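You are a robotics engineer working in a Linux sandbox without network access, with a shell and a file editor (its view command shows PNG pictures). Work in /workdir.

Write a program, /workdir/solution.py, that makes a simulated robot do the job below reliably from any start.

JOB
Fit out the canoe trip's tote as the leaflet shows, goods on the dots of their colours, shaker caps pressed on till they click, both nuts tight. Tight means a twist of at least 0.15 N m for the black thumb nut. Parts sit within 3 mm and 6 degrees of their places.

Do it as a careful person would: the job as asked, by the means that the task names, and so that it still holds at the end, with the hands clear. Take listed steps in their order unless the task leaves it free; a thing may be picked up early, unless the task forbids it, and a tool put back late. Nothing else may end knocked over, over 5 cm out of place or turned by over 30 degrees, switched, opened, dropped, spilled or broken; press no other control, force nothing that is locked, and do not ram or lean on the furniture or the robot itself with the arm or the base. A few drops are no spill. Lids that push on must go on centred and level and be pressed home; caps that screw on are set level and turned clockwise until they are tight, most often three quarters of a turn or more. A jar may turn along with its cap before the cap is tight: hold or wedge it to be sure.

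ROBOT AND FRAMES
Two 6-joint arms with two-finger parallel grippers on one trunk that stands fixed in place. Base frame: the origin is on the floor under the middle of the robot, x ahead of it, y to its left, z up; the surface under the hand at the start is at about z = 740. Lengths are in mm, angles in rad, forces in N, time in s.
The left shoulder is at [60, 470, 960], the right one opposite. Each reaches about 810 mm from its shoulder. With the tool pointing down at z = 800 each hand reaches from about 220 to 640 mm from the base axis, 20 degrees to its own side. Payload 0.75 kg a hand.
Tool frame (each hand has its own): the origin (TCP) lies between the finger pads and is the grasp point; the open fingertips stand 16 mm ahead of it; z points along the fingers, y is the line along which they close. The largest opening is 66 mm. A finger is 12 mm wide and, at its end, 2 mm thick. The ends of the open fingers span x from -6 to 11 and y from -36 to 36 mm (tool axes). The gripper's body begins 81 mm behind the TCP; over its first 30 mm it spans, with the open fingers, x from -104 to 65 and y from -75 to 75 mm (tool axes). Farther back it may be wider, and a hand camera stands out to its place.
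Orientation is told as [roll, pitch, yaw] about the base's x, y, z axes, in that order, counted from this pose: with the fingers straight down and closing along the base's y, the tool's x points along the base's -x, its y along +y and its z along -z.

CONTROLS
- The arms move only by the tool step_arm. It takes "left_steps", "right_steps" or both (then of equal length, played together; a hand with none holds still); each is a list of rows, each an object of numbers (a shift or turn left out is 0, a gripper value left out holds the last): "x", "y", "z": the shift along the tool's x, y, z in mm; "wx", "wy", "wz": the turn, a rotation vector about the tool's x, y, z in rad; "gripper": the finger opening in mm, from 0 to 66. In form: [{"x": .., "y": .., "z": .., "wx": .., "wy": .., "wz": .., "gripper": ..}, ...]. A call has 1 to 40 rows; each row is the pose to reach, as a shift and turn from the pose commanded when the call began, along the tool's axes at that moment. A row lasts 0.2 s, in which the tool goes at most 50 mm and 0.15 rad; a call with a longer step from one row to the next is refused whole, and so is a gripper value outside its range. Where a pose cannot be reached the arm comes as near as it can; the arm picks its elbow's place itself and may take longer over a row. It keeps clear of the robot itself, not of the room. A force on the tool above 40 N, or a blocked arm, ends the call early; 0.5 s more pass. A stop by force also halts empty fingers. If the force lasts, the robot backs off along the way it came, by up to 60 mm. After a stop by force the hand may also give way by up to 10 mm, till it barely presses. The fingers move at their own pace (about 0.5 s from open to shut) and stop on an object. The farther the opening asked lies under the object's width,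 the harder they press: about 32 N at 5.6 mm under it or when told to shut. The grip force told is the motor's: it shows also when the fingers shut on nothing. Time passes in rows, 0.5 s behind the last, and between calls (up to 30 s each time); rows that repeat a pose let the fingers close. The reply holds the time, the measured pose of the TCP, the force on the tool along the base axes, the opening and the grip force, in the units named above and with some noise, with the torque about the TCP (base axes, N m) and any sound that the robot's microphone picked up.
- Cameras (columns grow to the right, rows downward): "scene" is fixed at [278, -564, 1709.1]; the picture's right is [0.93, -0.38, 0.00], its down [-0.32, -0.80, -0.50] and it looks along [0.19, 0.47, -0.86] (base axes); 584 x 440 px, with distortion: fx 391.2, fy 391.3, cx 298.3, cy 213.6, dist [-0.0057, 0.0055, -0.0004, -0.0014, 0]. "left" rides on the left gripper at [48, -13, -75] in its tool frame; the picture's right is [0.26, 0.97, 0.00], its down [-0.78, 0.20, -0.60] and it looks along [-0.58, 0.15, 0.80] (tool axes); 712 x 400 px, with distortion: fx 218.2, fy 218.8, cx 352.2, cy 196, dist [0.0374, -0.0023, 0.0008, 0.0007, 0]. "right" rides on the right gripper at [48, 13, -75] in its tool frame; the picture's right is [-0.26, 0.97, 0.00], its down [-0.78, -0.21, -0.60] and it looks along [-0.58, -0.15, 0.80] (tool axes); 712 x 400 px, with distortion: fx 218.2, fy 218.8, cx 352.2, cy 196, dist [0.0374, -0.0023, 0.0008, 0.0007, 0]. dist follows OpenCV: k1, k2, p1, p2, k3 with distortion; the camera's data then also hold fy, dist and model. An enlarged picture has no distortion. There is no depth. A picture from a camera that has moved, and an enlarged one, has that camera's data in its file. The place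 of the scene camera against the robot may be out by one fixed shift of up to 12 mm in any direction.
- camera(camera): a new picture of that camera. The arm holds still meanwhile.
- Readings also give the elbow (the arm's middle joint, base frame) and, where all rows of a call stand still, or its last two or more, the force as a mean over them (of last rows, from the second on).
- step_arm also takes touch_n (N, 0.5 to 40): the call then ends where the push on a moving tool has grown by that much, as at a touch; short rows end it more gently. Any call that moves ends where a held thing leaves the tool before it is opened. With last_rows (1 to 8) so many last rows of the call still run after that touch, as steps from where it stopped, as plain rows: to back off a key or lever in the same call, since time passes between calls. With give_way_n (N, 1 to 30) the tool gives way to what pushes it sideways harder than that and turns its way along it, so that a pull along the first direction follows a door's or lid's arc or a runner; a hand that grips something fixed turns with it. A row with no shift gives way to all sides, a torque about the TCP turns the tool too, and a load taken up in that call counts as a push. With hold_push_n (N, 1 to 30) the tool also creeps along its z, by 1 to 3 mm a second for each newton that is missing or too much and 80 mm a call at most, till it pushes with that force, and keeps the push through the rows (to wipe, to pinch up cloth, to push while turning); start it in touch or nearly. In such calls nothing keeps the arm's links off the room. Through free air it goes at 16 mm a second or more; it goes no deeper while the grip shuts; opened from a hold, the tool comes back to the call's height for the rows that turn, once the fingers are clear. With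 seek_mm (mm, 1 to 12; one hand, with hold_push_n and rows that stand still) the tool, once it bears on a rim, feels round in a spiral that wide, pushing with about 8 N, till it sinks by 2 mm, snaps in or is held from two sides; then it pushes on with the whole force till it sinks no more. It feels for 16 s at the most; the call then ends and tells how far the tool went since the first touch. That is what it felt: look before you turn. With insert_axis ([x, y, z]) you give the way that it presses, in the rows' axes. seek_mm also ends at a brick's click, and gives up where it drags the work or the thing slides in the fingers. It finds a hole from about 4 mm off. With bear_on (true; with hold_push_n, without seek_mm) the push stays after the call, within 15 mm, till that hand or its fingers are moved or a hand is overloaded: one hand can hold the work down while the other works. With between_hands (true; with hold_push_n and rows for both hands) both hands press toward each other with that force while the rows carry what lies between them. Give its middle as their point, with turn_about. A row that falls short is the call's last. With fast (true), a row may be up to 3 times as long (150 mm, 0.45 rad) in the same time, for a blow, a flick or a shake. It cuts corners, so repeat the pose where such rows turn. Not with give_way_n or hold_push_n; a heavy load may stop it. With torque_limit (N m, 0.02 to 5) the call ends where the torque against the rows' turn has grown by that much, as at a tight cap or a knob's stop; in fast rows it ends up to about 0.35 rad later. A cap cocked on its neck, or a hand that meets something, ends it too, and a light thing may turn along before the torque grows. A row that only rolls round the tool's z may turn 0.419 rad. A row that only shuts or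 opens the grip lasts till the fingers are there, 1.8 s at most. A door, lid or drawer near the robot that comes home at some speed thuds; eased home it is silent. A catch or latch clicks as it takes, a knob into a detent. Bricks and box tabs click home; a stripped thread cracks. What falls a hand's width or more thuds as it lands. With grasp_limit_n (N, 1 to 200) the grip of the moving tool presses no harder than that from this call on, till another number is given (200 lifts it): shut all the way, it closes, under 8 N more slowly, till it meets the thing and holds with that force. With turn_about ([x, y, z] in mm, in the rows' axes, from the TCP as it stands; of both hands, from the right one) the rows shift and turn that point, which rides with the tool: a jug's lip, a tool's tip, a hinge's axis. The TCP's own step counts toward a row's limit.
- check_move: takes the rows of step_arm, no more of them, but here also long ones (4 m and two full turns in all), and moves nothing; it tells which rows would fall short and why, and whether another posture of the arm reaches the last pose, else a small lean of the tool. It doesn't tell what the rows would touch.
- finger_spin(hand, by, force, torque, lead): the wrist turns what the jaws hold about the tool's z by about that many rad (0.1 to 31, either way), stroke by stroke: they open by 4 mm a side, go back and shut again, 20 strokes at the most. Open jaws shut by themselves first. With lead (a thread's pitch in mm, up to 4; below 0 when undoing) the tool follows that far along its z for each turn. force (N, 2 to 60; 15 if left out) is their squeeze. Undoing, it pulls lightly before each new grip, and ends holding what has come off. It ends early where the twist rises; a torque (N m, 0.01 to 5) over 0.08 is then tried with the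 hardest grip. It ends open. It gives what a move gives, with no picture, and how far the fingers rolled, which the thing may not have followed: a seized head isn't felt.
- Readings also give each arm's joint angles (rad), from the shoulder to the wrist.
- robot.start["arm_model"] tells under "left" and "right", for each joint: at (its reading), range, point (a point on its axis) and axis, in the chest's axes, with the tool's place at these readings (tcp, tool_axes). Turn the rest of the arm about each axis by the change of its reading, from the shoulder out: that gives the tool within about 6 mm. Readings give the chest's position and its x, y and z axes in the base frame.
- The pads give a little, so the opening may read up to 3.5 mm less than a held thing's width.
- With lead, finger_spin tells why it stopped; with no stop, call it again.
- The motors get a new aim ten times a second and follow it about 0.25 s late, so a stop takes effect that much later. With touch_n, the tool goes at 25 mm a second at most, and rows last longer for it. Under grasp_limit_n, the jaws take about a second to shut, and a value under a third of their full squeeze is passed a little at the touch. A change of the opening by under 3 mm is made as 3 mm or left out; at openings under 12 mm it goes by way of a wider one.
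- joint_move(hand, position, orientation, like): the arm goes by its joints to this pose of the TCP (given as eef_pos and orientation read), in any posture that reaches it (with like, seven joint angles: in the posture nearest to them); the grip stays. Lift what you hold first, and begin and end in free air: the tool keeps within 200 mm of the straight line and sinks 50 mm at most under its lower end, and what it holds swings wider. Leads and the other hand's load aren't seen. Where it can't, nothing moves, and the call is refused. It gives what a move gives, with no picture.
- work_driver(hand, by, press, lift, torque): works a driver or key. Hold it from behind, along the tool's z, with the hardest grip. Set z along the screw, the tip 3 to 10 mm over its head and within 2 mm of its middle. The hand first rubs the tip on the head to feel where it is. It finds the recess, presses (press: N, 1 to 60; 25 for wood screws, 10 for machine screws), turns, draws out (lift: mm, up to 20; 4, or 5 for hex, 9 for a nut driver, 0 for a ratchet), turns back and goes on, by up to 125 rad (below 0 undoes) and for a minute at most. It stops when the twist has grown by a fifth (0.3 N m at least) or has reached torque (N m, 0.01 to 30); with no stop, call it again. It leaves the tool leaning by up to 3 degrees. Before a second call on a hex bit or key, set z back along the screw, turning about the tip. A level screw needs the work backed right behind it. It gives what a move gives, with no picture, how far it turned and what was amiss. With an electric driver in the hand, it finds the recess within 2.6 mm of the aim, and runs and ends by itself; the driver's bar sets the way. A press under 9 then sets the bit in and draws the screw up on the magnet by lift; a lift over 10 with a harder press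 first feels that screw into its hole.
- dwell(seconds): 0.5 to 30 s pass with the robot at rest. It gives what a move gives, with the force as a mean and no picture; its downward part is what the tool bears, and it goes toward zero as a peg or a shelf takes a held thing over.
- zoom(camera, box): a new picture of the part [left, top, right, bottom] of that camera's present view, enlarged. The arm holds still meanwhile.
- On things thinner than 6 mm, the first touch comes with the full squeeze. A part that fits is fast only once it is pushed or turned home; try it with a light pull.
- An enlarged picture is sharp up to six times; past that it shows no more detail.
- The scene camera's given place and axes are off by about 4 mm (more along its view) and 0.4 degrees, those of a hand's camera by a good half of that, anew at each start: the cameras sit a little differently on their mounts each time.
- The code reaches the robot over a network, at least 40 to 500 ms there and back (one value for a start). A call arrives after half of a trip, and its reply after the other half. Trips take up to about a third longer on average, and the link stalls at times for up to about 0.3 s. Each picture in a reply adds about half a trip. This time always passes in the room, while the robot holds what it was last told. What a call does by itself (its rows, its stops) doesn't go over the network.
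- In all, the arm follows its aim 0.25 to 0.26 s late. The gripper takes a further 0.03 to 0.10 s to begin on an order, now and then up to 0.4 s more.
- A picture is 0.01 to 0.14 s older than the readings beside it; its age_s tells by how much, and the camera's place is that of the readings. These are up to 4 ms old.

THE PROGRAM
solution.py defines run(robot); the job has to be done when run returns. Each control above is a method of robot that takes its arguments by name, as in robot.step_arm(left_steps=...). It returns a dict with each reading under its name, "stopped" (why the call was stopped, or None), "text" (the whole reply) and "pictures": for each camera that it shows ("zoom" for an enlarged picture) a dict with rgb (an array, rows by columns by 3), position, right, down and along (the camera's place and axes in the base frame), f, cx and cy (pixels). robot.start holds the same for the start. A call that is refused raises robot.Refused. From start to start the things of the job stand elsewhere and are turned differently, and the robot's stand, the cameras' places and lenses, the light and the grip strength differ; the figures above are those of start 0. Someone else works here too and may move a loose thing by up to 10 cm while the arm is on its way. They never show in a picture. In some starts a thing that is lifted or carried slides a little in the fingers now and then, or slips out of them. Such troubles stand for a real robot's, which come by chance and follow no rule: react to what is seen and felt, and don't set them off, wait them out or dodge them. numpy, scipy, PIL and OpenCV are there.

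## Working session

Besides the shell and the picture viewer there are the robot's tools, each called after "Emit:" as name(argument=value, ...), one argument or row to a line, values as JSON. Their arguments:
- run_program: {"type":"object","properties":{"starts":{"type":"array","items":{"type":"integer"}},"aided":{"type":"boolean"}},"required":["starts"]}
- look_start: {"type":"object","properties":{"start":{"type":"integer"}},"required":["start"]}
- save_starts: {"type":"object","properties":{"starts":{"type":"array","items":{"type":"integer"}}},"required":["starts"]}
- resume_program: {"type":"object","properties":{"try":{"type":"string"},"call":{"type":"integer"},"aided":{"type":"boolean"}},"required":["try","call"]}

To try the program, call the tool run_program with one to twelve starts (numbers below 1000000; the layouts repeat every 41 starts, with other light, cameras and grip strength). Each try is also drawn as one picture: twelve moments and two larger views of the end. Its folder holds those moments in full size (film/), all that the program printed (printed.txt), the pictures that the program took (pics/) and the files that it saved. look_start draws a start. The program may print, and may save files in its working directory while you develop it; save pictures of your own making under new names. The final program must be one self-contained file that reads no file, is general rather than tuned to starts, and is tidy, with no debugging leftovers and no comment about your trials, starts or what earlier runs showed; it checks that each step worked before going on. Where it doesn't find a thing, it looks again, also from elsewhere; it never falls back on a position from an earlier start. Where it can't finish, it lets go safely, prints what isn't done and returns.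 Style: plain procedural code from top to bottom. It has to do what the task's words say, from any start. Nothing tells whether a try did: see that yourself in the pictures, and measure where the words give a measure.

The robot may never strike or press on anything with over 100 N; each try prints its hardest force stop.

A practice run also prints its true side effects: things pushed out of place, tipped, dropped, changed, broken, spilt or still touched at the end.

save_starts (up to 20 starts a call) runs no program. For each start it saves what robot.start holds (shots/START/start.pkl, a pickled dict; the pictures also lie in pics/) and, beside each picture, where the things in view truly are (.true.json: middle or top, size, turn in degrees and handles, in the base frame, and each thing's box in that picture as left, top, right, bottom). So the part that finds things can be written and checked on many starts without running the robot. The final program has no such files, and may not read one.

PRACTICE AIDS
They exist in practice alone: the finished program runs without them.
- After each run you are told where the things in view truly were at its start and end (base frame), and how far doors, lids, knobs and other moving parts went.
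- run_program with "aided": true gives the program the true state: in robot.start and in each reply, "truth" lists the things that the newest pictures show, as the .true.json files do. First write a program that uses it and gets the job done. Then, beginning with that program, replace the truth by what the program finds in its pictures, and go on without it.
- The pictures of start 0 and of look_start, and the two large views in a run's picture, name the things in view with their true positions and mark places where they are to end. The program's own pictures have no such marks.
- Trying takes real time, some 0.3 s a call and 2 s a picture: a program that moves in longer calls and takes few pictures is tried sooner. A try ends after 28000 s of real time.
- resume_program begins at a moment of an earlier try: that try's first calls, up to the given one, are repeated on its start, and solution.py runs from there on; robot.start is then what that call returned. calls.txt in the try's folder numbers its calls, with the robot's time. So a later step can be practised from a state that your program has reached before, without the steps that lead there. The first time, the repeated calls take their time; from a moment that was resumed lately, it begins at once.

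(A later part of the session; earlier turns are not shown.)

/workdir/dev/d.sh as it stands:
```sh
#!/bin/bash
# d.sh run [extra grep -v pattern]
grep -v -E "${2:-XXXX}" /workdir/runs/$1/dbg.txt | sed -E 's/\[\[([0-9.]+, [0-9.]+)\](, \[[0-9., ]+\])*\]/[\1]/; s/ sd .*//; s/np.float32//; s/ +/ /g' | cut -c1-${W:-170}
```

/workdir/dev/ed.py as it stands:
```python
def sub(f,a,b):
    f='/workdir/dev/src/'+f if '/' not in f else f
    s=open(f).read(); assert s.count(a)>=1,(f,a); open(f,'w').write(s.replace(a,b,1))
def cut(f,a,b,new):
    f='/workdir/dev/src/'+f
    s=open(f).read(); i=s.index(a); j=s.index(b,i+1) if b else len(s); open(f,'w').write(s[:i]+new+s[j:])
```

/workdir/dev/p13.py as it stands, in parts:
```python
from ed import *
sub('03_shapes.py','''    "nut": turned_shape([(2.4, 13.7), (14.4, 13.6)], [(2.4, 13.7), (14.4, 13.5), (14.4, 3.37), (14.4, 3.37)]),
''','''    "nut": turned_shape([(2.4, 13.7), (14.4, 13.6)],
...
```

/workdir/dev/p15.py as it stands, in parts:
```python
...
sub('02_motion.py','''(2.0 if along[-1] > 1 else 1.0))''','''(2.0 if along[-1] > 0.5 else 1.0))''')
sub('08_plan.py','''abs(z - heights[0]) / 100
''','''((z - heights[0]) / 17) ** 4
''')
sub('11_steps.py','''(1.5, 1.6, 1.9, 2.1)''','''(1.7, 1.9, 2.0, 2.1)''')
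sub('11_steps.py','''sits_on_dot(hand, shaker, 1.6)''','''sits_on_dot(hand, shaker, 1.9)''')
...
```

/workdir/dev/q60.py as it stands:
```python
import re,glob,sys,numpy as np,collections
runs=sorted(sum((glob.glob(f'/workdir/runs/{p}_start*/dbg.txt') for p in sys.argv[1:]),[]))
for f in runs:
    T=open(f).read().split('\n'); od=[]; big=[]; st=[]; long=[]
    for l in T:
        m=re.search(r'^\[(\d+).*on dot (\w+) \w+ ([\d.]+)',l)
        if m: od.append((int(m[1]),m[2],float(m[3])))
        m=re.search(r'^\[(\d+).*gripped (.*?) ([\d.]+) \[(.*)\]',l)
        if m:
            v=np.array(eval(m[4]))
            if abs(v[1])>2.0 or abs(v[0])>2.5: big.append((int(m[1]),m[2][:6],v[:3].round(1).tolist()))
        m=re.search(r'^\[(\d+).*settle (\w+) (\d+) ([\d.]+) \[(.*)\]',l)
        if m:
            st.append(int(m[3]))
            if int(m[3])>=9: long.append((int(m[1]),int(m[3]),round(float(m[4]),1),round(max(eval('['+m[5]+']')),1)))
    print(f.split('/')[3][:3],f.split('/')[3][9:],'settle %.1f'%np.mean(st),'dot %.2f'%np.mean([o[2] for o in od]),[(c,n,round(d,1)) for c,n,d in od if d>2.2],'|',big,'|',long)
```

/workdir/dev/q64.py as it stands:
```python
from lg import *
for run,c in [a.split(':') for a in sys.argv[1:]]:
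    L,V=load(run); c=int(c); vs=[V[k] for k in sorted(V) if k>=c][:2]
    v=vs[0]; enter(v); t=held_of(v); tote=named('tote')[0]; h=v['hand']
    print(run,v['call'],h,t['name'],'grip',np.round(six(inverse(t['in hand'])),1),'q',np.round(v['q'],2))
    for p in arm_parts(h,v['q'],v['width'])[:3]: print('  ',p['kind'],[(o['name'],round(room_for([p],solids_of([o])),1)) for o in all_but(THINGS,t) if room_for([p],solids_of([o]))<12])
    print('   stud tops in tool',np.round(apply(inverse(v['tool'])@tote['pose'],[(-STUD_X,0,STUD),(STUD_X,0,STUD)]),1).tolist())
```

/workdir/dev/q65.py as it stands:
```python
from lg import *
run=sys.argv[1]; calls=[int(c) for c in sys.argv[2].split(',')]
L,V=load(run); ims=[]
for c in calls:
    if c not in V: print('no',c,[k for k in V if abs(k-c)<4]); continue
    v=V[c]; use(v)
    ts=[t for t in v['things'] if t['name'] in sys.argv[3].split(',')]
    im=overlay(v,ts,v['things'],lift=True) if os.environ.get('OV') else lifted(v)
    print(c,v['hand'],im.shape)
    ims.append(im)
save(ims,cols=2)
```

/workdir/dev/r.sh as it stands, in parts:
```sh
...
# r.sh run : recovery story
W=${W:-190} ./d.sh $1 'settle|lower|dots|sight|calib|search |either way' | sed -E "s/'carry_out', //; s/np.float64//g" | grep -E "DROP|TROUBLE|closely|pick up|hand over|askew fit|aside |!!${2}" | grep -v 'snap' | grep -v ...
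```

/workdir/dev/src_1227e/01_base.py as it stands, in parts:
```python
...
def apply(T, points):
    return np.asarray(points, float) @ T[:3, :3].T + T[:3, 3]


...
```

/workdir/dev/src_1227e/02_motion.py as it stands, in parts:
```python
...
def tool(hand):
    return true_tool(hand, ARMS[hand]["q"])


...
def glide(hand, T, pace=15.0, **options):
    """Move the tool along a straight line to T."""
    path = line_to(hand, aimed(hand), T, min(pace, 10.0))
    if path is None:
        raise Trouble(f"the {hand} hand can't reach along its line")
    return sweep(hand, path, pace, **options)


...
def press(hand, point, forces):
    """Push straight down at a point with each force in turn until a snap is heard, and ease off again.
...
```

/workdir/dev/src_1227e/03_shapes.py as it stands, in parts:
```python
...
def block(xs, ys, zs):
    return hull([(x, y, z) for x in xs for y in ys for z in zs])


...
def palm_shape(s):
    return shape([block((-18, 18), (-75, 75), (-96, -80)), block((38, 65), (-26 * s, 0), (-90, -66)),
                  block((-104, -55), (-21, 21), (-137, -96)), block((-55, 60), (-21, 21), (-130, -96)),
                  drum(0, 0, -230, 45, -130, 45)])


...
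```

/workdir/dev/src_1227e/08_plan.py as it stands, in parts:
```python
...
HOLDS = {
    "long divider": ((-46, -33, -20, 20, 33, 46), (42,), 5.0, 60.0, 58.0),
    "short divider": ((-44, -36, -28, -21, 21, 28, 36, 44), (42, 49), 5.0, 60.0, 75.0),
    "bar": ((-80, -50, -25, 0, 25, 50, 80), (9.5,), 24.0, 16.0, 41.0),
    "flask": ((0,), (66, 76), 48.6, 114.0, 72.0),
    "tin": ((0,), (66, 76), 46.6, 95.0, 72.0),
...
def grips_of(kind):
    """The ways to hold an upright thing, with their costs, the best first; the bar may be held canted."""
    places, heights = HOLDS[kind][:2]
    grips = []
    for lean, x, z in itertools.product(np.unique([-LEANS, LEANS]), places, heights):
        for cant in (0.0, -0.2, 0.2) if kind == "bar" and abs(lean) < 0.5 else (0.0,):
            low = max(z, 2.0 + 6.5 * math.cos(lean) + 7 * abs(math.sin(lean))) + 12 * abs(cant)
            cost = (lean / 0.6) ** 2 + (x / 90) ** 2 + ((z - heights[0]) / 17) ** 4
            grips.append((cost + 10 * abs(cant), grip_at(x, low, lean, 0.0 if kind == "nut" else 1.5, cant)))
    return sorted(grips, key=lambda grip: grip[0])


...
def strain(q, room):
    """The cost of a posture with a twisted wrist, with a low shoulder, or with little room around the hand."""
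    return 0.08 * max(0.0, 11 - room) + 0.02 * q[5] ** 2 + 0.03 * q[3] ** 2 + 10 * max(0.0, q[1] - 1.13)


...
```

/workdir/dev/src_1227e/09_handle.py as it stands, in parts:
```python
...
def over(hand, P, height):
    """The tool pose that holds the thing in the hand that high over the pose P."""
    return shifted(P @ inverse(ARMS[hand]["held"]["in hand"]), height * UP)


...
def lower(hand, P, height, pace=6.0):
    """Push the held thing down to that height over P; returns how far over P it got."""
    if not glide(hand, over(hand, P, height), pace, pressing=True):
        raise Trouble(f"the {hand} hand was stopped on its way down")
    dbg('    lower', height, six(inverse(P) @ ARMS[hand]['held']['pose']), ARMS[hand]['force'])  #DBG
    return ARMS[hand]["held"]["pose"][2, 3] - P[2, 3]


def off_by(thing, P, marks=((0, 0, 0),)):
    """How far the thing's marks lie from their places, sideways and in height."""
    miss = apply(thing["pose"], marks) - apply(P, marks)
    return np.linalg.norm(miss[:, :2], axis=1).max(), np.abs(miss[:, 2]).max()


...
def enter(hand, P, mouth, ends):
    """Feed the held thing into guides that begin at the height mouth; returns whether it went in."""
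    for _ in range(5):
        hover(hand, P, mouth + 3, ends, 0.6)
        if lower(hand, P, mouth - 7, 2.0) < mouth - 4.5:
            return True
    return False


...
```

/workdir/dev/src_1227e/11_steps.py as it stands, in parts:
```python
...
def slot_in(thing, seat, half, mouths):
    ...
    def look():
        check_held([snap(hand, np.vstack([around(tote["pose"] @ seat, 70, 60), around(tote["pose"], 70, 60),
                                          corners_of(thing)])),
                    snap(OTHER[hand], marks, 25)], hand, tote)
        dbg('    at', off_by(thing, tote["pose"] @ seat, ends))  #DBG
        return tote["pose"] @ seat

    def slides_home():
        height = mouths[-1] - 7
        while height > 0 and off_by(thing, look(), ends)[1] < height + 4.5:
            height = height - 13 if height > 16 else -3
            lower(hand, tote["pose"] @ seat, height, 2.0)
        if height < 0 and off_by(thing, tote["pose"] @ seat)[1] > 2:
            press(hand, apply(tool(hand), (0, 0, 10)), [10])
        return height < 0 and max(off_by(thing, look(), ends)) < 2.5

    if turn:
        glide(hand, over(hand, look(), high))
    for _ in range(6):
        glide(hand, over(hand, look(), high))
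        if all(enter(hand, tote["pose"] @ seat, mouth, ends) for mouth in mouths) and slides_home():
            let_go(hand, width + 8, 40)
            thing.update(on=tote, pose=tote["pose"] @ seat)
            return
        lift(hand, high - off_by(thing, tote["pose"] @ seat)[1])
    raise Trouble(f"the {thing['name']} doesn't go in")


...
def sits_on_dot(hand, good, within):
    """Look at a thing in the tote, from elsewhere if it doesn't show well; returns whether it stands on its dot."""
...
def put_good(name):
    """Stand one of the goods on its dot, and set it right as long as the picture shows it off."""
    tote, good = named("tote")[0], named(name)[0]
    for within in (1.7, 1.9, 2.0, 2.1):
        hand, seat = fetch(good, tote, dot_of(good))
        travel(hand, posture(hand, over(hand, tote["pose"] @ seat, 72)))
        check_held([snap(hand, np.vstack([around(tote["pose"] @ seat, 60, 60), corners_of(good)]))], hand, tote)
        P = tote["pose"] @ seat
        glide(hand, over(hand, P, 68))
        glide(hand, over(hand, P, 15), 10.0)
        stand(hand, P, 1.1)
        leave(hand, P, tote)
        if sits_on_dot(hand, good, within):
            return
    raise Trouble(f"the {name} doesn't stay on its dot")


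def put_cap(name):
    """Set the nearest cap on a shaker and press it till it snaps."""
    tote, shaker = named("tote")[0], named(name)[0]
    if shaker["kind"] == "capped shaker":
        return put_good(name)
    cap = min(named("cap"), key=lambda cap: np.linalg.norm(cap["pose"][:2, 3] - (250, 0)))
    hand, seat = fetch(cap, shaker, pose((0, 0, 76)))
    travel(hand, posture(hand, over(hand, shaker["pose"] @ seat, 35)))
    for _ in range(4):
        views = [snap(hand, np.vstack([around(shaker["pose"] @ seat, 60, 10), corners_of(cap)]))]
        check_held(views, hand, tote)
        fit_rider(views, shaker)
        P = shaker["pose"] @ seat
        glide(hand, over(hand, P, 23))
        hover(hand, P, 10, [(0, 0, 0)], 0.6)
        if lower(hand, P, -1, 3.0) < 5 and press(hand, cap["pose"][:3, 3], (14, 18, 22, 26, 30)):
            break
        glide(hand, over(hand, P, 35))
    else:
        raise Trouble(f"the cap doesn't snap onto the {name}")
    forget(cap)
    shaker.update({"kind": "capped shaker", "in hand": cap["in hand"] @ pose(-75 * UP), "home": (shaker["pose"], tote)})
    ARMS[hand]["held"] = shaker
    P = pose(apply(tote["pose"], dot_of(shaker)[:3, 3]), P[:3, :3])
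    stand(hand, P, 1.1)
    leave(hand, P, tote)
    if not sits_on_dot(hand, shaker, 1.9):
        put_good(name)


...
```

View /workdir/pics/a.png

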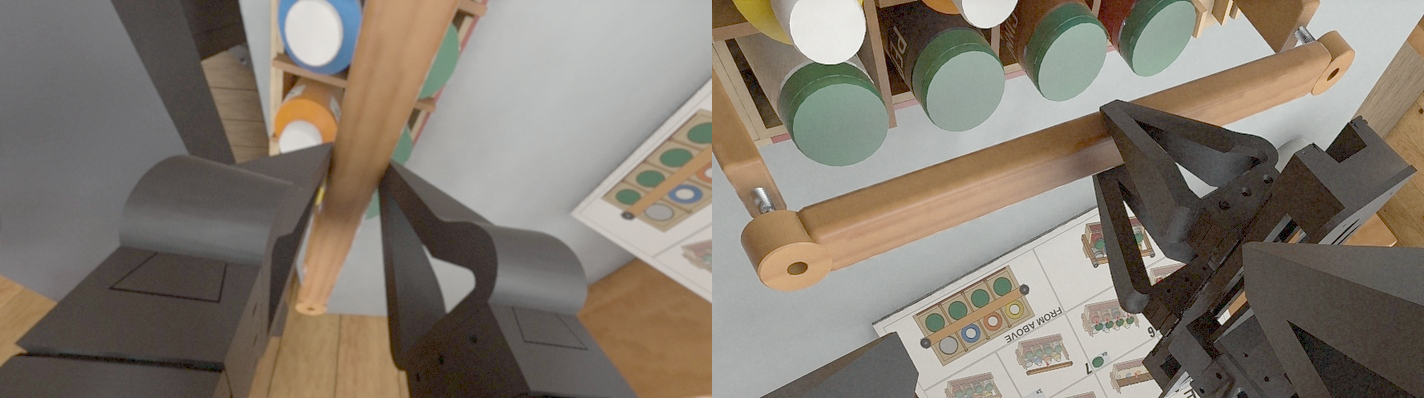

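```bash
cd /workdir/dev && W=200 ./d.sh 061_start222 'dots|sight|calib|search' | awk -F'[][ ]' '$2>=235 && $2<=345' | sed -E "s/np.float64//g" | grep -vE 'settle' | cut -c1-140 | head -70
```

```text
[239 481s] held short divider [0.86, 385.0] 0.83 slid [-0.45, -0.08, -0.9, -0.32, -0.8, 0.26] base [-0.08, -0.29, 0.41, -0.19, 0.2, -0.16]
[239 481s] at ((2.4320772313728125), (70.93185283025537))
[246 498s] lower 53.0 [0.47, -0.63, 53.45, -0.27, -0.09, 0.04] [-0.8, 0.2, 1.3]
[252 511s] lower 36.0 [0.55, 0.51, 35.69, -0.14, -0.0, -0.08] [-0.3, 0.1, 0.6]
[254 511s] held short divider [0.87, 334.0] 0.82 slid [-0.57, -0.08, -0.08, -0.07, -0.35, 0.1] base [0.41, -0.14, 0.76, -0.17, 0.09, -0.01]
[254 511s] at ((1.6148475680811851), (35.35215384666776))
[255 514s] lower 23.0 [0.74, 0.9, 24.05, -0.14, 0.16, -0.02] [-0.4, 1.0, 1.5]
[257 514s] held short divider [0.88, 306.0] 0.86 slid [1.34, -0.16, -1.33, 0.04, -0.45, -0.1] base [-0.56, 0.31, 0.79, -0.14, -0.25, 0.23]
[257 514s] at ((0.7076498120530785), (25.419102321442324))
[258 518s] lower 10.0 [0.66, 0.18, 10.11, -0.28, 0.15, -0.07] [0.6, -0.8, 0.6]
[260 518s] held short divider [0.88, 275.0] 0.88 slid [1.01, -0.03, 0.11, -0.03, 0.4, -0.03] base [0.06, 0.13, 0.69, -0.06, -0.24, 0.01]
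[260 518s] at ((0.8730019608832388), (11.10866808442779))
[261 521s] lower -3 [-0.81, -0.32, 2.66, -0.21, 0.23, -0.39] [-0.5, -0.1, 11.1]
[262 523s] press 10 [0.08, 0.53, -0.02] [3.0, -4.1, 15.4]
[265 525s] held short divider [0.91, 272.0] 0.84 slid [0.79, -0.12, -0.57, 0.22, -0.88, -0.25] base [0.02, -0.33, 0.62, -0.14, -0.13, -0.06]
[265 525s] at ((1.338116821698189), (5.972811737314828))
[268 528s] held short divider [0.84, 388.0] 0.85 slid [-1.68, 0.34, 1.05, -0.12, -0.33, 0.0] base [-0.02, 0.25, 0.07, -0.06, -0.15, 0.05]
[268 528s] at ((2.683357305496013), (69.65664449143435))
[276 546s] lower 53.0 [0.59, 0.28, 52.98, -0.12, -0.16, 0.14] [0.0, -0.5, 1.5]
[286 569s] lower 36.0 [1.04, 0.04, 36.62, -0.0, -0.35, 0.08] [0.2, -0.5, 1.7]
[288 569s] held short divider [0.84, 340.0] 0.87 slid [-0.37, 0.05, 0.16, -0.09, 0.02, 0.21] base [-0.06, -0.06, 0.7, -0.12, -0.06, -0.02]
[288 569s] at ((1.4535143794383123), (36.50808800671473))
[289 572s] lower 23.0 [0.23, 0.44, 24.0, -0.1, 0.03, 0.06] [0.0, 0.6, 0.8]
[291 572s] held short divider [0.88, 303.0] 0.87 slid [0.69, -0.17, -0.81, -0.03, -0.13, 0.01] base [-0.39, 0.36, 0.63, -0.16, 0.04, 0.04]
[291 572s] at ((0.42735790801703866), (25.012366684165386))
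[292 576s] lower 10.0 [0.34, -0.19, 9.67, 0.09, -0.1, 0.03] [0.9, -1.5, 1.9]
[294 576s] held short divider [0.89, 272.0] 0.85 slid [0.74, -0.08, -0.0, 0.06, 0.32, 0.01] base [0.04, -0.32, 0.67, -0.22, 0.14, 0.01]
[294 576s] at ((0.5596981763773042), (10.004493458002003))
[295 579s] lower -3 [-0.1, -0.29, 3.28, -0.13, 0.12, -0.15] [-1.6, 0.6, 8.6]
[296 581s] press 10 [-0.53, 0.72, -0.51] [-0.7, -1.0, 12.1]
[299 583s] held short divider [0.91, 272.0] 0.84 slid [0.78, -0.17, -0.64, 0.16, -0.92, -0.22] base [0.46, -0.22, 0.63, -0.3, 0.3, -0.28]
[299 583s] at ((1.0704356537354045), (6.057839209389726))
[302 586s] held short divider [0.84, 387.0] 0.88 slid [-1.78, 0.28, 0.56, -0.15, -0.63, 0.08] base [0.17, -0.28, 0.41, -0.25, 0.11, 0.02]
[302 586s] at ((2.509142970318334), (73.63551899879394))
[310 604s] lower 53.0 [0.76, -0.93, 53.31, 0.0, -0.19, -0.07] [1.0, 0.1, 1.2]
[312 608s] lower 36.0 [0.07, 0.72, 34.67, 0.03, 0.48, 0.1] [-1.3, 1.7, 1.3]
[314 608s] held short divider [0.85, 333.0] 0.85 slid [-0.3, 0.0, 0.03, 0.03, -0.28, 0.13] base [-0.15, 0.59, 0.63, -0.19, -0.08, 0.13]
[314 608s] at ((0.8974544277902773), (34.70819418058545))
[315 611s] lower 23.0 [0.54, 0.29, 23.73, -0.11, 0.29, 0.08] [-1.4, 1.6, 2.1]
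[317 611s] held short divider [0.9, 303.0] 0.85 slid [0.89, -0.06, -0.38, -0.09, -0.11, 0.16] base [-0.22, 0.07, 0.83, -0.09, -0.38, 0.09]
[317 611s] at ((0.685431946534769), (24.20209611921689))
[318 615s] lower 10.0 [0.07, 0.18, 9.95, 0.05, 0.42, 0.0] [-2.6, 0.9, 0.9]
[320 615s] held short divider [0.9, 268.0] 0.87 slid [0.63, -0.09, 0.01, 0.0, 0.45, 0.03] base [0.15, -0.07, 0.76, -0.12, -0.13, -0.01]
[320 615s] at ((1.028101719656839), (10.96447312009252))
[321 618s] lower -3 [-0.54, -0.41, 3.43, 0.05, 0.32, 0.03] [-3.8, 1.8, 9.1]
[322 620s] press 10 [-0.73, 0.59, -0.49] [-0.8, -1.3, 12.9]
[325 622s] held short divider [0.91, 267.0] 0.84 slid [0.56, -0.12, -0.26, 0.12, -1.0, 0.15] base [0.13, -0.33, 0.65, -0.24, 0.22, -0.19]
[325 622s] at ((1.252619445982982), (7.809320143716036))
[328 625s] held short divider [0.84, 387.0] 0.87 slid [-1.85, 0.3, 0.62, -0.15, -0.64, -0.05] base [0.1, 0.13, 0.53, -0.16, -0.12, 0.09]
[328 625s] at ((2.0451475869476243), (69.58980800097231))
[335 640s] lower 53.0 [0.15, -0.36, 53.78, -0.19, 0.19, 0.07] [-2.8, 1.4, 0.5]
[338 647s] lower 36.0 [1.58, -0.29, 37.0, -0.19, -0.17, -0.03] [-1.9, 0.9, 1.8]
[340 647s] held short divider [0.87, 329.0] 0.79 slid [-0.97, 0.08, 0.32, -0.1, -0.03, -0.08] base [0.13, 0.28, 0.38, -0.12, 0.15, -0.05]
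[340 647s] at ((1.8142902965270538), (36.714897570832704))
[341 650s] lower 23.0 [1.0, 0.15, 23.42, -0.5, -0.07, 0.15] [-0.5, -0.4, 1.6]
[343 650s] held short divider [0.88, 296.0] 0.79 slid [0.0, 0.04, -0.06, 0.06, -0.47, -0.1] base [-0.53, 0.22, 0.69, -0.04, -0.33, 0.2]
[343 650s] at ((1.8080415648164858), (23.176826462535928))
[344 654s] lower 10.0 [1.67, 0.15, 12.2, -0.41, 0.16, -0.12] [-2.0, 2.7, 1.4]
```

```bash
cd /workdir/dev; python3 q64.py 061_start222:298;  python3 q65.py 061_start222 297,298,299,294 "short divider"
```

```text
061_start222 298 left short divider grip [  39.4    0.4   49.6    0.2 -171.5    0.4] q [0.71 0.88 1.05 0.08 1.33 0.68]
   finger+ []
   finger- []
   left palm []
   stud tops in tool [[56.6, 79.4, -105.6], [54.3, -213.5, -104.2]]
no 297 [294, 298, 299]
298 left (398, 712, 3)
299 right (398, 712, 3)
294 right (398, 712, 3)
```

View /workdir/pics/a.png

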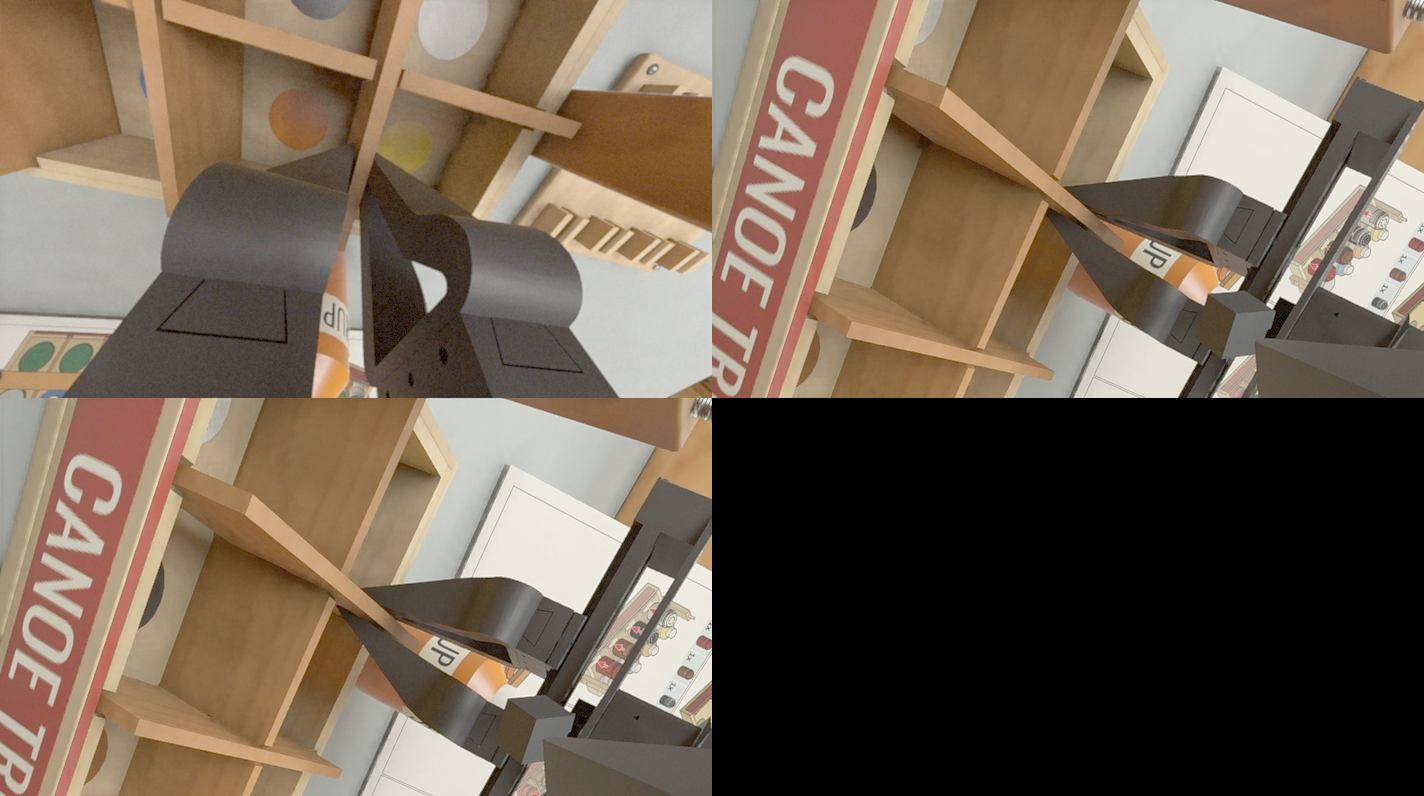

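```bash
cd /workdir/dev; python3 q60.py 061 | tail -16; cat ed.py; grep -n "FAR" src/04_travel.py | head; cat src/10_arrange.py
```

```text
061 217 settle 2.7 dot 1.04 [(288, 'syrup', 2.8)] | [(359, 'oil fl', [-2.6, -0.6, 1.6]), (378, 'match ', [3.0, -0.1, 2.5])] | []
061 218 settle 2.6 dot 0.73 [] | [] | []
061 219 settle 2.3 dot 0.94 [(624, 'syrup', 2.2)] | [(596, 'cap', [-0.2, 2.1, 0.7])] | []
061 220 settle 2.6 dot 1.02 [(622, 'cinnamon', 2.3)] | [(263, 'syrup ', [2.9, 0.9, 2.8])] | [(206, 9, 0.9, -0.7)]
061 221 settle 2.4 dot 0.68 [(582, 'cinnamon', 2.4)] | [] | []
061 222 settle 3.2 dot 0.57 [] | [] | [(285, 9, 0.9, 0.8), (370, 9, 0.8, 1.4), (815, 14, 1.3, -2.9)]
061 223 settle 3.3 dot 1.09 [(922, 'salt', 2.2), (1001, 'salt', 3.0)] | [] | [(207, 9, 0.7, -1.0), (260, 9, 0.6, -0.3), (342, 12, 0.7, 0.4), (433, 14, 2.0, -0.9), (483, 9, 0.8, 1.2), (911, 9, 1.0, 1.6), (1040, 10, 0.6, -0.9)]
061 224 settle 2.7 dot 0.87 [] | [] | [(206, 9, 0.7, 0.4)]
061 225 settle 2.8 dot 0.87 [] | [] | [(377, 9, 1.2, 1.4)]
061 226 settle 4.3 dot 0.87 [] | [(430, 'match ', [3.5, 0.7, 3.3])] | [(155, 9, 0.6, 0.7), (174, 12, 0.2, -1.1), (216, 10, 1.0, -0.4), (236, 10, 0.7, 0.5), (284, 10, 1.0, 1.0), (303, 10, 0.8, 1.2), (580, 9, 0.4, -0.5), (650, 10, 0.7, 0.3), (700, 13, 1.1, 1.1), (737, 9, 0.8, 1.0), (907, 11, 0.6, -0.2), (978, 11, 1.0, 1.4), (996, 11, 0.6, -0.8), (1007, 10, 0.7, 0.7)]
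061 227 settle 2.6 dot 0.73 [] | [(381, 'pepper', [0.9, -2.0, 2.4])] | [(524, 12, 0.4, -0.5)]
061 228 settle 3.9 dot 1.01 [(871, 'salt', 3.5), (926, 'syrup', 2.5)] | [(487, 'syrup ', [2.6, -0.7, 1.2]), (551, 'match ', [-3.4, -1.9, 2.8])] | [(149, 9, 0.7, 0.9), (173, 14, 1.2, 0.2), (336, 10, 0.6, 0.1), (383, 10, 1.0, 1.4), (422, 10, 0.6, -1.0), (790, 11, 0.9, 0.6), (816, 10, 1.0, 0.5), (829, 9, 0.8, 0.3)]
def sub(f,a,b):
    f='/workdir/dev/src/'+f if '/' not in f else f
    s=open(f).read(); assert s.count(a)>=1,(f,a); open(f,'w').write(s.replace(a,b,1))
def cut(f,a,b,new):
    f='/workdir/dev/src/'+f
    s=open(f).read(); i=s.index(a); j=s.index(b,i+1) if b else len(s); open(f,'w').write(s[:i]+new+s[j:])
3:FAR = 30.0
25:    """How far each of the points stays from the solids, up to FAR."""
28:    planes = planes[nearest.max(1, initial=-FAR) < FAR].transpose(1, 0, 2).reshape(-1, 4).astype(np.float32)
30:    return depths.reshape(PLANES, -1, len(points)).max(0).min(0, initial=FAR)
44:    return min([room_for(hand_parts(hand, T, OPEN), BASE) for T in tools], default=FAR)
# ---------------------------------------------------------------- bringing the tote within reach

LOW = ("bar", "cap", "nut")


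def off_tote(points, W):
    """How far the points stay from the tote at W, seen from above."""
    x, y, _ = np.abs(apply(inverse(W), points)).T
    return np.minimum(np.hypot(np.maximum(x - 139.5, 0), np.maximum(y - 73.5, 0)),
                      np.hypot(np.maximum(x - 153.5, 0), np.maximum(y - 13, 0))).min()


def in_the_way(thing, P, stops, spare=0.0):
    """Whether the thing at P would be touched by the tote on its way, or lie too near it for the hand in the end."""
    points = apply(P, skin_of(thing))
    return (any(off_tote(points, W) < 14 + spare for W in stops[1:])
            or thing["kind"] in LOW and off_tote([P[:3, 3]], stops[-1]) < 66 + spare)


def stops_to(W):
    return [between(named("tote")[0]["pose"], W, t) for t in np.linspace(0, 1, 8)]


def blockers_of(stops):
    return [thing for thing in loose_things() if in_the_way(thing, thing["pose"], stops)]


def drag_grip(stops):
    """The hand and the grip on a long wall with which the tote can be slid through the stops, or None."""
    tote = named("tote")[0]
    solids = solids_of(all_but(THINGS, tote, *blockers_of(stops)))
    choices = [(lean, x, y, turn) for lean in np.radians(range(-30, 31, 10)) for x in (-95, -45, -20, 20, 45, 95)
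               for y in (-68.5, 68.5) for turn in (0.0, math.pi)]
    for lean, x, y, turn in sorted(choices, key=lambda choice: choice[0] ** 2 + (choice[1] / 250) ** 2):
        grip = flat(x, y, turn, 0.0) @ grip_at(0, 40, lean)
        if gap(apply(grip, skin_of({"kind": "left palm"})), solids_of([dict(tote, pose=np.eye(4))])) < 8:
            continue
        for hand in HANDS:
            tools = [W @ grip for W in stops]
            tools = [shifted(tools[0], 60 * UP), *tools, shifted(tools[-1], 60 * UP)]
            path = [joints_for(hand, T, 0.08) for T in tools]
            if (all(q is not None for q in path) and np.abs(np.diff(path, axis=0)).max() < 0.8
                    and all(min(room_for(arm_parts(hand, q, 30.0)[:3], solids), off_base(hand, q)) > 8 for q in path)):
                return hand, grip
    return None


def work_cost(W, sources, limit):
    """How awkward the hardest steps would be with the tote a little beyond W; more than limit if they can't be done."""
    tote = dict(named("tote")[0], pose=shifted(W, (6, 0, 0)))
    goods = [{"kind": kind, "pose": tote["pose"] @ pose(dot)} for (kind, *_), dot in zip(GOODS.values(), DOTS)]
    around_it = [tote] + named("leaflet")
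    jobs = [("nut", flat(x, 0, 0, POST + 16)) for x in (-STUD_X, STUD_X)]
    jobs += [("short divider", flat(-np.sign(W[1, 0]) * PITCH, 0, math.pi / 2, FLOOR)),
             ("long divider", flat(0, 0, 0, FLOOR))]
    targets = [seat_site({"kind": kind}, tote, seat, around_it) for kind, seat in jobs + [("bar", flat(0, 0, 0, POST))]]
    targets += [seat_site(good, tote, pose(dot), around_it + goods)
                for good, dot in zip(goods, DOTS) if dot[1] * W[0, 1] > 0]
    total = 0.0
    for target in targets:
        plan = best_carry(sources.get(target["thing"]["kind"], target), target, limit - total)
        if plan is None:
            return limit + 1
        total += plan["cost"]
    return total


def work_place():
    """The pose for the tote that makes the job easiest, counting the trouble of getting it there."""
    now, edge_x = named("tote")[0]["pose"], named("table")[0]["pose"][0, 3]
    square = math.copysign(math.pi / 2, yaw_of(now))
    fixed = np.vstack([apply(thing["pose"], skin_of(thing))
                       for thing in named("rack") + named("leaflet") + named("long divider")])
    sources = {name: source_of(named(name)[0]) for name in ("long divider", "short divider")}
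    places = [flat(edge_x + x, y, square + turn) for x in range(95, 270, 20) for y in range(-70, 111, 20)
              for turn in np.radians((0, -12, -24, 12))]
    choices = [(0.4 * len(blockers_of(stops_to(now))), now)]
    for W in places:
        studs = apply(W, [(-STUD_X, 0, 0), (STUD_X, 0, 0)])
        if (max(min(np.linalg.norm((stud - SHOULDER[hand])[:2]) for hand in HANDS) for stud in studs) < 550
                and on_table(apply(W, skin_of({"kind": "tote"})), 15, 430)):
            stops = stops_to(W)
            if all(off_tote(fixed, stop) > 10 for stop in stops[2:]):
                choices.append((0.5 + 0.4 * len(blockers_of(stops)) + np.linalg.norm(W[:3, 3] - now[:3, 3]) / 1000, W))
    limit, best = 9.0, None
    for bother, W in sorted(choices, key=lambda choice: choice[0] + np.linalg.norm(choice[1][:2, 3] - (390, 50)) / 100):
        cost = bother + work_cost(W, sources, limit - bother) if bother < limit else limit
        if cost < limit and (W is now or drag_grip(stops_to(W))):
            limit, best = cost, W
    if best is None:
        raise Trouble("there is no place for the tote where the hands reach all of it")
    dbg('work place', len(choices), limit, best[:2, 3], math.degrees(yaw_of(best)), best is now)  #DBG
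    return best


def aside_plan(thing, stops, neighbours):
    """The best carry of a thing to a free spot out of the tote's way and far from the neighbours."""
    source, among = source_of(thing), [dict(named("tote")[0], pose=stops[-1])]
    target = seat_site(thing, among[0], flat(0, 0, z=POST), among)
    spots = [P for P in free_spots(thing) if not in_the_way(thing, P, stops, 8.0)
             and all(np.linalg.norm(P[:3, 3] - other["pose"][:3, 3]) > 250 for other in neighbours)]
    spots.sort(key=lambda P: np.linalg.norm(P[:3, 3] - thing["pose"][:3, 3])
               + 5 * min(beyond(hand, P) for hand in HANDS))
    best, limit = None, 6.0
    for number, P in enumerate(spots[:80]):
        spot = site(thing, P, None)
        plan = best_carry(source, spot, limit - 0.02 * number)
        onward = plan and (best_carry(spot, target, limit - plan["cost"]) if thing["kind"] == "bar" else {"cost": 0.0})
        if onward:
            best, limit = plan, plan["cost"] + onward["cost"] + 0.02 * number
    if best is None:
        raise Trouble(f"there is no room to put the {thing['name']} aside")
    return best


def move_aside(thing, stops, *neighbours):
    plan = aside_plan(thing, stops, neighbours)
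    dbg('aside', thing['name'], plan['hand'], plan['cost'], six(plan['grip']), six(plan['to']['pose']))  #DBG
    take(thing, plan)
    set_down(plan["hand"], plan["to"]["pose"], None)


def drag_tote(W):
    """Slide the tote over the table to W by one of its long walls."""
    tote = named("tote")[0]
    found = drag_grip(stops_to(W))
    if found is None:
        raise Trouble("no hand can slide the tote")
    hand, grip = found
    dbg('drag', hand, six(grip))  #DBG
    grasp(tote, hand, grip, 30.0, 60.0, 10.0)
    path = [posture(hand, over(hand, stop, 1.5)) for stop in stops_to(W)]
    went = sweep(hand, path, 8.0) and sweep(hand, path[-1:], 4.0) and sweep(hand, path[-1:], 4.0)
    level(tote)
    dbg('   dragged to', six(inverse(W) @ tote['pose']), ARMS[hand]['force'])  #DBG
    let_go(hand, 36.0, 60.0)
    if not went:
        raise Trouble("the tote doesn't slide")
    watch(hand, apply(tote["pose"], DOTS), 0 * UP)
    view = snap(hand, corners_of(tote))
    which, places = find_dots(view, tote["pose"][:3, 3], 50, yaw_of(tote["pose"]) + np.radians(range(-24, 25, 4)))
    if len(which) >= 4:
        tote["pose"] = laid_on(DOTS[which], places)
    fit_standing([view], tote)
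    dbg('   is at', six(inverse(W) @ tote['pose']))  #DBG


def arrange():
    """Bring the tote to where the hands reach all of it, and move aside what is in its way."""
    tote, W = named("tote")[0], work_place()
    for _ in range(10):
        goal = tote["pose"] if off_by(tote, W, [(-STUD_X, 0, 0), (STUD_X, 0, 0)])[0] < 10 else W
        blockers = blockers_of(stops_to(goal))
        hemmed = next((thing for thing in blockers if not can_take(thing)), None)
        if hemmed:
            side = apply(inverse(tote["pose"]), hemmed["pose"][:3, 3])[1]
            goal = tote["pose"] @ pose((0, -math.copysign(20, side), 0))
            blockers = [thing for thing in blockers_of(stops_to(goal)) if off_tote(corners_of(thing), goal) < 6]
        if blockers:
            move_aside(blockers[0], stops_to(goal))
        elif goal is tote["pose"]:
            return
        else:
            drag_tote(goal)


# ---------------------------------------------------------------- bringing loose things within reach

def tip_grip(thing, hand):
    """The grip with the very fingertips that comes least short of a far thing's middle, and by how much."""
    place = source_of(thing)
    for short in range(10):
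        for lean in np.radians(range(50, 70)):
            grip = pose((-short, 0, HOLDS[thing["kind"]][1][-1]), pointing_down(0.0, lean)) @ pose((-3, 0, -16))
            q = joints_for(hand, thing["pose"] @ grip)
            if q is not None and room_at(place, hand, q) > 4.5:
                return grip, short
    raise Trouble(f"no hand can reach the {thing['name']}")


def draw_nearer(thing):
    """Pinch a thing at the end of the arm's reach, and draw it in just over the table."""
    hand, place = nearest_hand(thing["pose"]), source_of(thing)
    out = outward(hand, thing["pose"])
    thing["pose"] = flat(*thing["pose"][:2, 3], out)
    stands = [joints_for(hand, thing["pose"] @ grip_at(-back, HOLDS[thing["kind"]][3] + 25, 1.05))
              for back in range(0, 60, 5)]
    if all(q is None for q in stands):
        raise Trouble(f"no hand can reach the {thing['name']}")
    travel(hand, next(q for q in stands if q is not None))
    fit_standing([snap(hand, corners_of(thing), 15)], thing, 4.0)
    grip, short = tip_grip(thing, hand)
    dbg('tip grip', short, six(grip), thing['pose'][:3, 3])  #DBG
    grasp(thing, hand, grip, OPEN, place["rise"], math.sqrt(HOLDS[thing["kind"]][2] ** 2 - 4 * short ** 2))
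    P = thing["pose"]
    thing["home"] = (P, None)
    for _ in range(9):
        nearer = shifted(P, -5 * heading(out))
        if (gap(apply(nearer, skin_of(thing)), place["finger solids"]) > 6
                and all(joints_for(hand, over(hand, nearer, height), -0.06) is not None for height in (-2, 6))):
            P = nearer
    lift(hand, 6)
    sweep(hand, [posture(hand, over(hand, P, 6))], 5.0)
    lower(hand, P, -2, 3.0)
    leave(hand, P, None)


def look_closely(thing):
    """Look at a thing that has fallen from near, to tell its top from its foot and whether it is askew."""
    hand, middle = nearest_hand(thing["pose"]), middle_of(thing)
    park(OTHER[hand])
    points = apply(middle, 1.3 * (skin_of(thing)[::7] - HOLDS[thing["kind"]][3] / 2 * UP)) + 3 * UP
    watch(hand, points, middle[:3, 1] if "divider" in thing["kind"] else UP, 200.0)
    views = [snap(hand, corners_of(thing), 40)]
    starts, tries = [thing["pose"]] + [upside_down(thing)] * (thing["kind"] != "bar"), []
    if thing["name"] in GOODS and lies(thing):
        forget(thing)
        starts = [either_way(thing, thing["pose"], views)[1]]
        THINGS.append(thing)
    for thing["pose"] in starts:
        share, count = fit_askew(views, thing, 2.0)
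        tries.append(((share - 0.3) * count, share, thing["pose"]))
        dbg('    closely', thing['name'], share, count, six(thing['pose']))  #DBG
    _, share, thing["pose"] = max(tries, key=lambda entry: entry[0])
    if share < 0.4:
        raise Trouble(f"the {thing['name']} isn't where it seemed to be")
    thing["askew"] = "divider" in thing["kind"] or tilt_of(thing["pose"]) > 0.06 or thing["pose"][2, 3] > TABLE + 4


def pick_up(thing, places=()):
    """Lift a thing that lies askew, in whatever grip a hand can get on it; returns that hand."""
    for _ in range(4):
        plan = pick_plan(thing, None, places)
        if plan:
            hand, grip, opening, width = plan
            dbg('pick up', thing['name'], hand, six(grip), width, six(thing['pose'] @ grip))  #DBG
            grasp(thing, hand, grip, opening, APPROACH, width)
            lift(hand, 60)
            return hand
        make_way(thing)
    raise Trouble(f"no hand gets at the {thing['name']}")


def set_right():
    """Stand up again what has fallen over; a divider goes from where it lies right to its place."""
    for thing in loose_things():
        if thing.get("askew"):
            look_closely(thing)
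        if thing.get("askew") and "divider" not in thing["kind"]:
            put_back(pick_up(thing))


def make_way(thing):
    """Where no hand can carry a thing: lay the bar elsewhere, move a neighbour aside, or draw the thing nearer.

    A wooden thing that is still hemmed in counts as askew from then on, so that any grip will do.
    """
    stops = stops_to(named("tote")[0]["pose"])
    if can_take(thing):
        if thing["kind"] != "bar":
            raise Trouble(f"no hand can bring the {thing['name']} to its place")
        return move_aside(thing, stops)
    for other in all_but(loose_things(), thing):
        near = np.linalg.norm(other["pose"][:3, 3] - thing["pose"][:3, 3]) < 250
        if near and not other.get("askew") and can_take(other) and can_take(thing, other):
            return move_aside(other, stops, thing)
    if thing.get("on") or thing.get("askew"):
        raise Trouble(f"no hand can reach the {thing['name']}")
    if thing["kind"] in ROUND:
        return draw_nearer(thing)
    thing["askew"] = True


def fetch(thing, base, seat):
    """Bring the thing into a hand that can take it to its seat; returns that hand and the seat as turned for it."""
    for _ in range(7):
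        target = seat_site(thing, base, seat)
        if thing.get("askew"):
            hand, P, _ = bring_round(pick_up(thing, [target]), [target])
            return hand, inverse(base["pose"]) @ P
        plan = next_carry(thing, target)
        if plan is None:
            make_way(thing)
            continue
        dbg('plan', thing['name'], plan['hand'], plan['cost'], 180 - math.degrees(tilt_of(plan['grip'])), plan['onto'] is not target, plan['to']['pose'][:3, 3])  #DBG
        turned = inverse(base["pose"]) @ plan["to"]["pose"]
        take(thing, plan)
        if plan["onto"] is target:
            return plan["hand"], turned
        set_down(plan["hand"], plan["to"]["pose"], plan["onto"]["base"])
    raise Trouble(f"the {thing['name']} doesn't get to its place")
```

```bash
cd /workdir/dev; cat > p16.py <<'EOF'
from ed import *
sub('03_shapes.py','block((-104, -55), (-21, 21), (-137, -96))','block((-110, -55), (-21, 21), (-137, -96))')
sub('08_plan.py','    return 0.08 * max(0.0, 11 - room) + 0.02 * q[5] ** 2 + 0.03 * q[3] ** 2 + 10 * max(0.0, q[1] - 1.13)',
 '''    return (0.08 * max(0.0, 11 - room) + 0.01 * max(0.0, 25 - room)
            + 0.02 * q[5] ** 2 + 0.03 * q[3] ** 2 + 10 * max(0.0, q[1] - 1.13))''')
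cut('11_steps.py','    def slides_home():','    if turn:','''    def slides_home():
        """Go on down in steps, levelling the thing anew after each look, and pressing it where it sticks."""
        for _ in range(7):
            aside, height = off_by(thing, look(), ends)
            if not 2.3 < height < mouths[-1] - 2.5:
                return height <= 2.3 and aside < 5
            goal = height - 13 if height > 19 else -3
            if lower(hand, tote["pose"] @ seat, goal, 2.0) > max(goal + 5, 2):
                press(hand, apply(tool(hand), (0, 0, 10)), [10])
        return False

''')
sub('11_steps.py','''    for _ in range(6):
        glide(hand, over(hand, look(), high))''','''    for _ in range(5):
        glide(hand, over(hand, look(), high))''')
sub('11_steps.py','(1.7, 1.9, 2.0, 2.1)','(1.6, 1.8, 2.0, 2.1)')
sub('11_steps.py','sits_on_dot(hand, shaker, 1.9)','sits_on_dot(hand, shaker, 1.8)')
EOF
python3 p16.py && ./build.sh ulib.py && cat dry3.py | head -80
```

```text
2854 ../solution.py
"""kinematic dry run of the whole job: dry3.py seed... (seed%20 = layout; seeds>=20 are jittered)"""
from lg import *
import time,glob,traceback
OUT=[]
def play_rows(hand,path,pressing=False,grip=None,**o):
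    ARMS[hand].update(q=np.array(path[-1]),aim=np.array(path[-1])); carry_along(hand); return True
def set_fingers(hand,w,**o): ARMS[hand]['width']=w
def close_on(hand,w): ARMS[hand]['width']=w-1.2
def fit(views,things,free,reach=12): return [(0.8,300)]*len(things)
def snap(hand,*a): return {'hand':hand,'pose':tool(hand)}
def find_dots(*a):
    t=named('tote')[0]; put(t,flat(*(t['pose'][:2,3]+rng.normal(size=2)*3),yaw_of(t['pose'])+rng.normal()*0.015)); return [],[]
def dbg(*a):
    if a[0] in('plan','aside','work place','tip grip'): OUT.append(a)
S.play_rows,S.set_fingers,S.close_on,S.fit,S.snap,S.find_dots,S.dbg=play_rows,set_fingers,close_on,fit,snap,find_dots,dbg
S.press=lambda *a:True; S.turn_nut=lambda *a:True; S.nut_height=lambda *a:0.0
_lower=S.lower
S.lower=lambda hand,P,height,pace=6.0:_lower(hand,P,max(height,0.0),pace)
def world(seed):
    global rng
    rng=np.random.default_rng(seed)
    state(sorted(glob.glob(f'/workdir/runs/0[34][39]_start{seed%20}/k0.pkl'))[-1][14:-4])
    if seed>=20:
        goods=[t for t in THINGS if t['name'] in GOODS]; ps=[t['pose'] for t in goods]
        for t,k in zip(goods,rng.permutation(8)): t['pose']=ps[k]
        tote=named('tote')[0]
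        if rng.random()<0.5: tote['pose']=tote['pose']@pose(axes=rot_z(np.pi))
        for t in THINGS:
            if t['kind'] in ROUND+('tote','bar','rack'):
                for _ in range(10):
                    P=flat(*(t['pose'][:2,3]+rng.uniform(-25,25,2)),yaw_of(t['pose'])+rng.uniform(-.1,.1)); pts=apply(P,skin_of(t))
                    if on_table(pts,10,600) and gap(pts,solids_of(all_but(THINGS,t,*named('table'),*riders_of(t))))>22 and min(np.linalg.norm((P[:3,3]-SHOULDER[h])[:2]) for h in HANDS)<755: put(t,P); break
if __name__=='__main__':
  for seed in map(int,sys.argv[1:]):
    world(seed); OUT.clear(); t0=time.time(); res='ok'; slow=(0,'')
    for k,(name,step,args) in enumerate(steps()):
        snapshot=pickle.dumps((ARMS,THINGS,0)); t1=time.time()
        try: step(*args)
        except Exception as e:
            res=f"FAIL k{k} {name}: {e!r} {[f.name for f in traceback.extract_tb(e.__traceback__)][1:]}"; os.makedirs('/workdir/runs/dry',exist_ok=True); open(f'/workdir/runs/dry/f{seed}.pkl','wb').write(snapshot); break
        slow=max(slow,(round(time.time()-t1),name))
    w=[a for a in OUT if a[0]=='work place']; pl=[a for a in OUT if a[0]=='plan']
    print(seed,res,'| tote',w and (np.round(w[0][3]).tolist(),round(w[0][4]),round(float(w[0][2]),1)),'aside',sum(a[0]=='aside' for a in OUT),'tip',sum(a[0]=='tip grip' for a in OUT),'relays',sum(a[5] for a in pl),'worst',pl and max((round(float(a[3]),1),a[1]) for a in pl if not a[5]),'%.0fs'%(time.time()-t0),slow,flush=True)
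```

```bash
cd /workdir/dev; (python3 dry3.py 0 1 2 3 4 5 6 7 8 9 21 23 25 27 29 > o1.txt 2>&1 &) ; timeout 560 python3 dry3.py 10 11 12 13 14 15 16 17 18 19 30 32 34 36 38 > o2.txt 2>&1; cat o1.txt o2.txt | sed 's/np.float64//g' | cut -c1-190
```

```text
0 ok | tote ([351.0, 30.0], -90, 3.8) aside 1 tip 0 relays 1 worst (1.8, 'oil flask') 196s (119, "the tote's place")
```

```bash
cd /workdir/dev; ps aux --sort=-%cpu | head -5 | cut -c1-150; cat o1.txt o2.txt | cut -c1-200
```

```text
USER       PID %CPU %MEM    VSZ   RSS TTY      STAT START   TIME COMMAND
root         1  0.5  0.3  67304 15192 ?        S<Ll Dec26   4:47 /process_api --firecracker-init --addr 0.0.0.0:2024 --max-ws-buffer-size 32768 --bloc
root       677  0.4  0.0      0     0 ?        I    Dec26   3:56 [kdamond.0]
0 ok | tote ([351.0, 30.0], -90, 3.8) aside 1 tip 0 relays 1 worst (1.8, 'oil flask') 196s (119, "the tote's place")
1 ok | tote ([396.0, 30.0], 78, 4.6) aside 1 tip 0 relays 3 worst (1.7, 'match tin') 369s (270, "the tote's place")
```

```bash
cd /workdir/dev; pkill -f dry3.py; cat > p17.py <<'EOF'
from ed import *
sub('08_plan.py','''    return (0.08 * max(0.0, 11 - room) + 0.01 * max(0.0, 25 - room)
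            + 0.02 * q[5] ** 2 + 0.03 * q[3] ** 2 + 10 * max(0.0, q[1] - 1.13))''','    return 0.08 * max(0.0, 11 - room) + 0.02 * q[5] ** 2 + 0.03 * q[3] ** 2 + 10 * max(0.0, q[1] - 1.13)')
sub('08_plan.py','''    """The ways to hold an upright thing, with their costs, the best first; the bar may be held canted."""
    places, heights = HOLDS[kind][:2]
    grips = []''','''    """The ways to hold an upright thing, with their costs, the best first.

    The bar may be held canted; the long divider is best held so that the palm lies midway between the studs.
    """
    places, heights = HOLDS[kind][:2]
    grips, best = [], -20.0 if kind == "long divider" else 0.0''')
sub('08_plan.py','(x / 90) ** 2 + ((z','((x - best) / 90) ** 2 + ((z')
EOF
python3 p17.py && ./build.sh ulib.py && (python3 dry3.py 0 1 2 3 4 5 6 7 8 9 21 23 25 27 29 > o1.txt 2>&1 &) ; sleep 3; cd /workdir/dev; (python3 dry3.py 10 11 12 13 14 15 16 17 18 19 30 32 34 36 38 > o2.txt 2>&1 &); sleep 400; cat o1.txt o2.txt | sed 's/np.float64//g' | cut -c1-190
```

```text
2856 ../solution.py
0 ok | tote ([351.0, 30.0], -90, 2.0) aside 1 tip 0 relays 1 worst (1.6, 'oil flask') 110s (43, "the tote's place")
1 ok | tote ([396.0, 30.0], 78, 2.5) aside 1 tip 0 relays 3 worst (1.5, 'match tin') 214s (133, "the tote's place")
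```

```bash
cd /workdir/dev; sleep 300; cat o1.txt o2.txt | sed 's/np.float64//g' | cut -c1-190; ps aux --sort=-%cpu | head -4 | cut -c1-100; nproc
```

```text
0 ok | tote ([351.0, 30.0], -90, 2.0) aside 1 tip 0 relays 1 worst (1.6, 'oil flask') 110s (43, "the tote's place")
1 ok | tote ([396.0, 30.0], 78, 2.5) aside 1 tip 0 relays 3 worst (1.5, 'match tin') 214s (133, "the tote's place")
10 ok | tote ([365.0, 70.0], 66, 2.5) aside 1 tip 0 relays 5 worst (1.1, 'cinnamon shaker') 552s (391, "the tote's place")
11 ok | tote ([406.0, 10.0], -114, 2.1) aside 0 tip 0 relays 2 worst (1.5, 'salt shaker') 125s (51, "the tote's place")
USER       PID %CPU %MEM    VSZ   RSS TTY      STAT START   TIME COMMAND
root         1  0.5  0.3  67304 15192 ?        S<Ll Dec26   4:49 /process_api --firecracker-init --a
2
```

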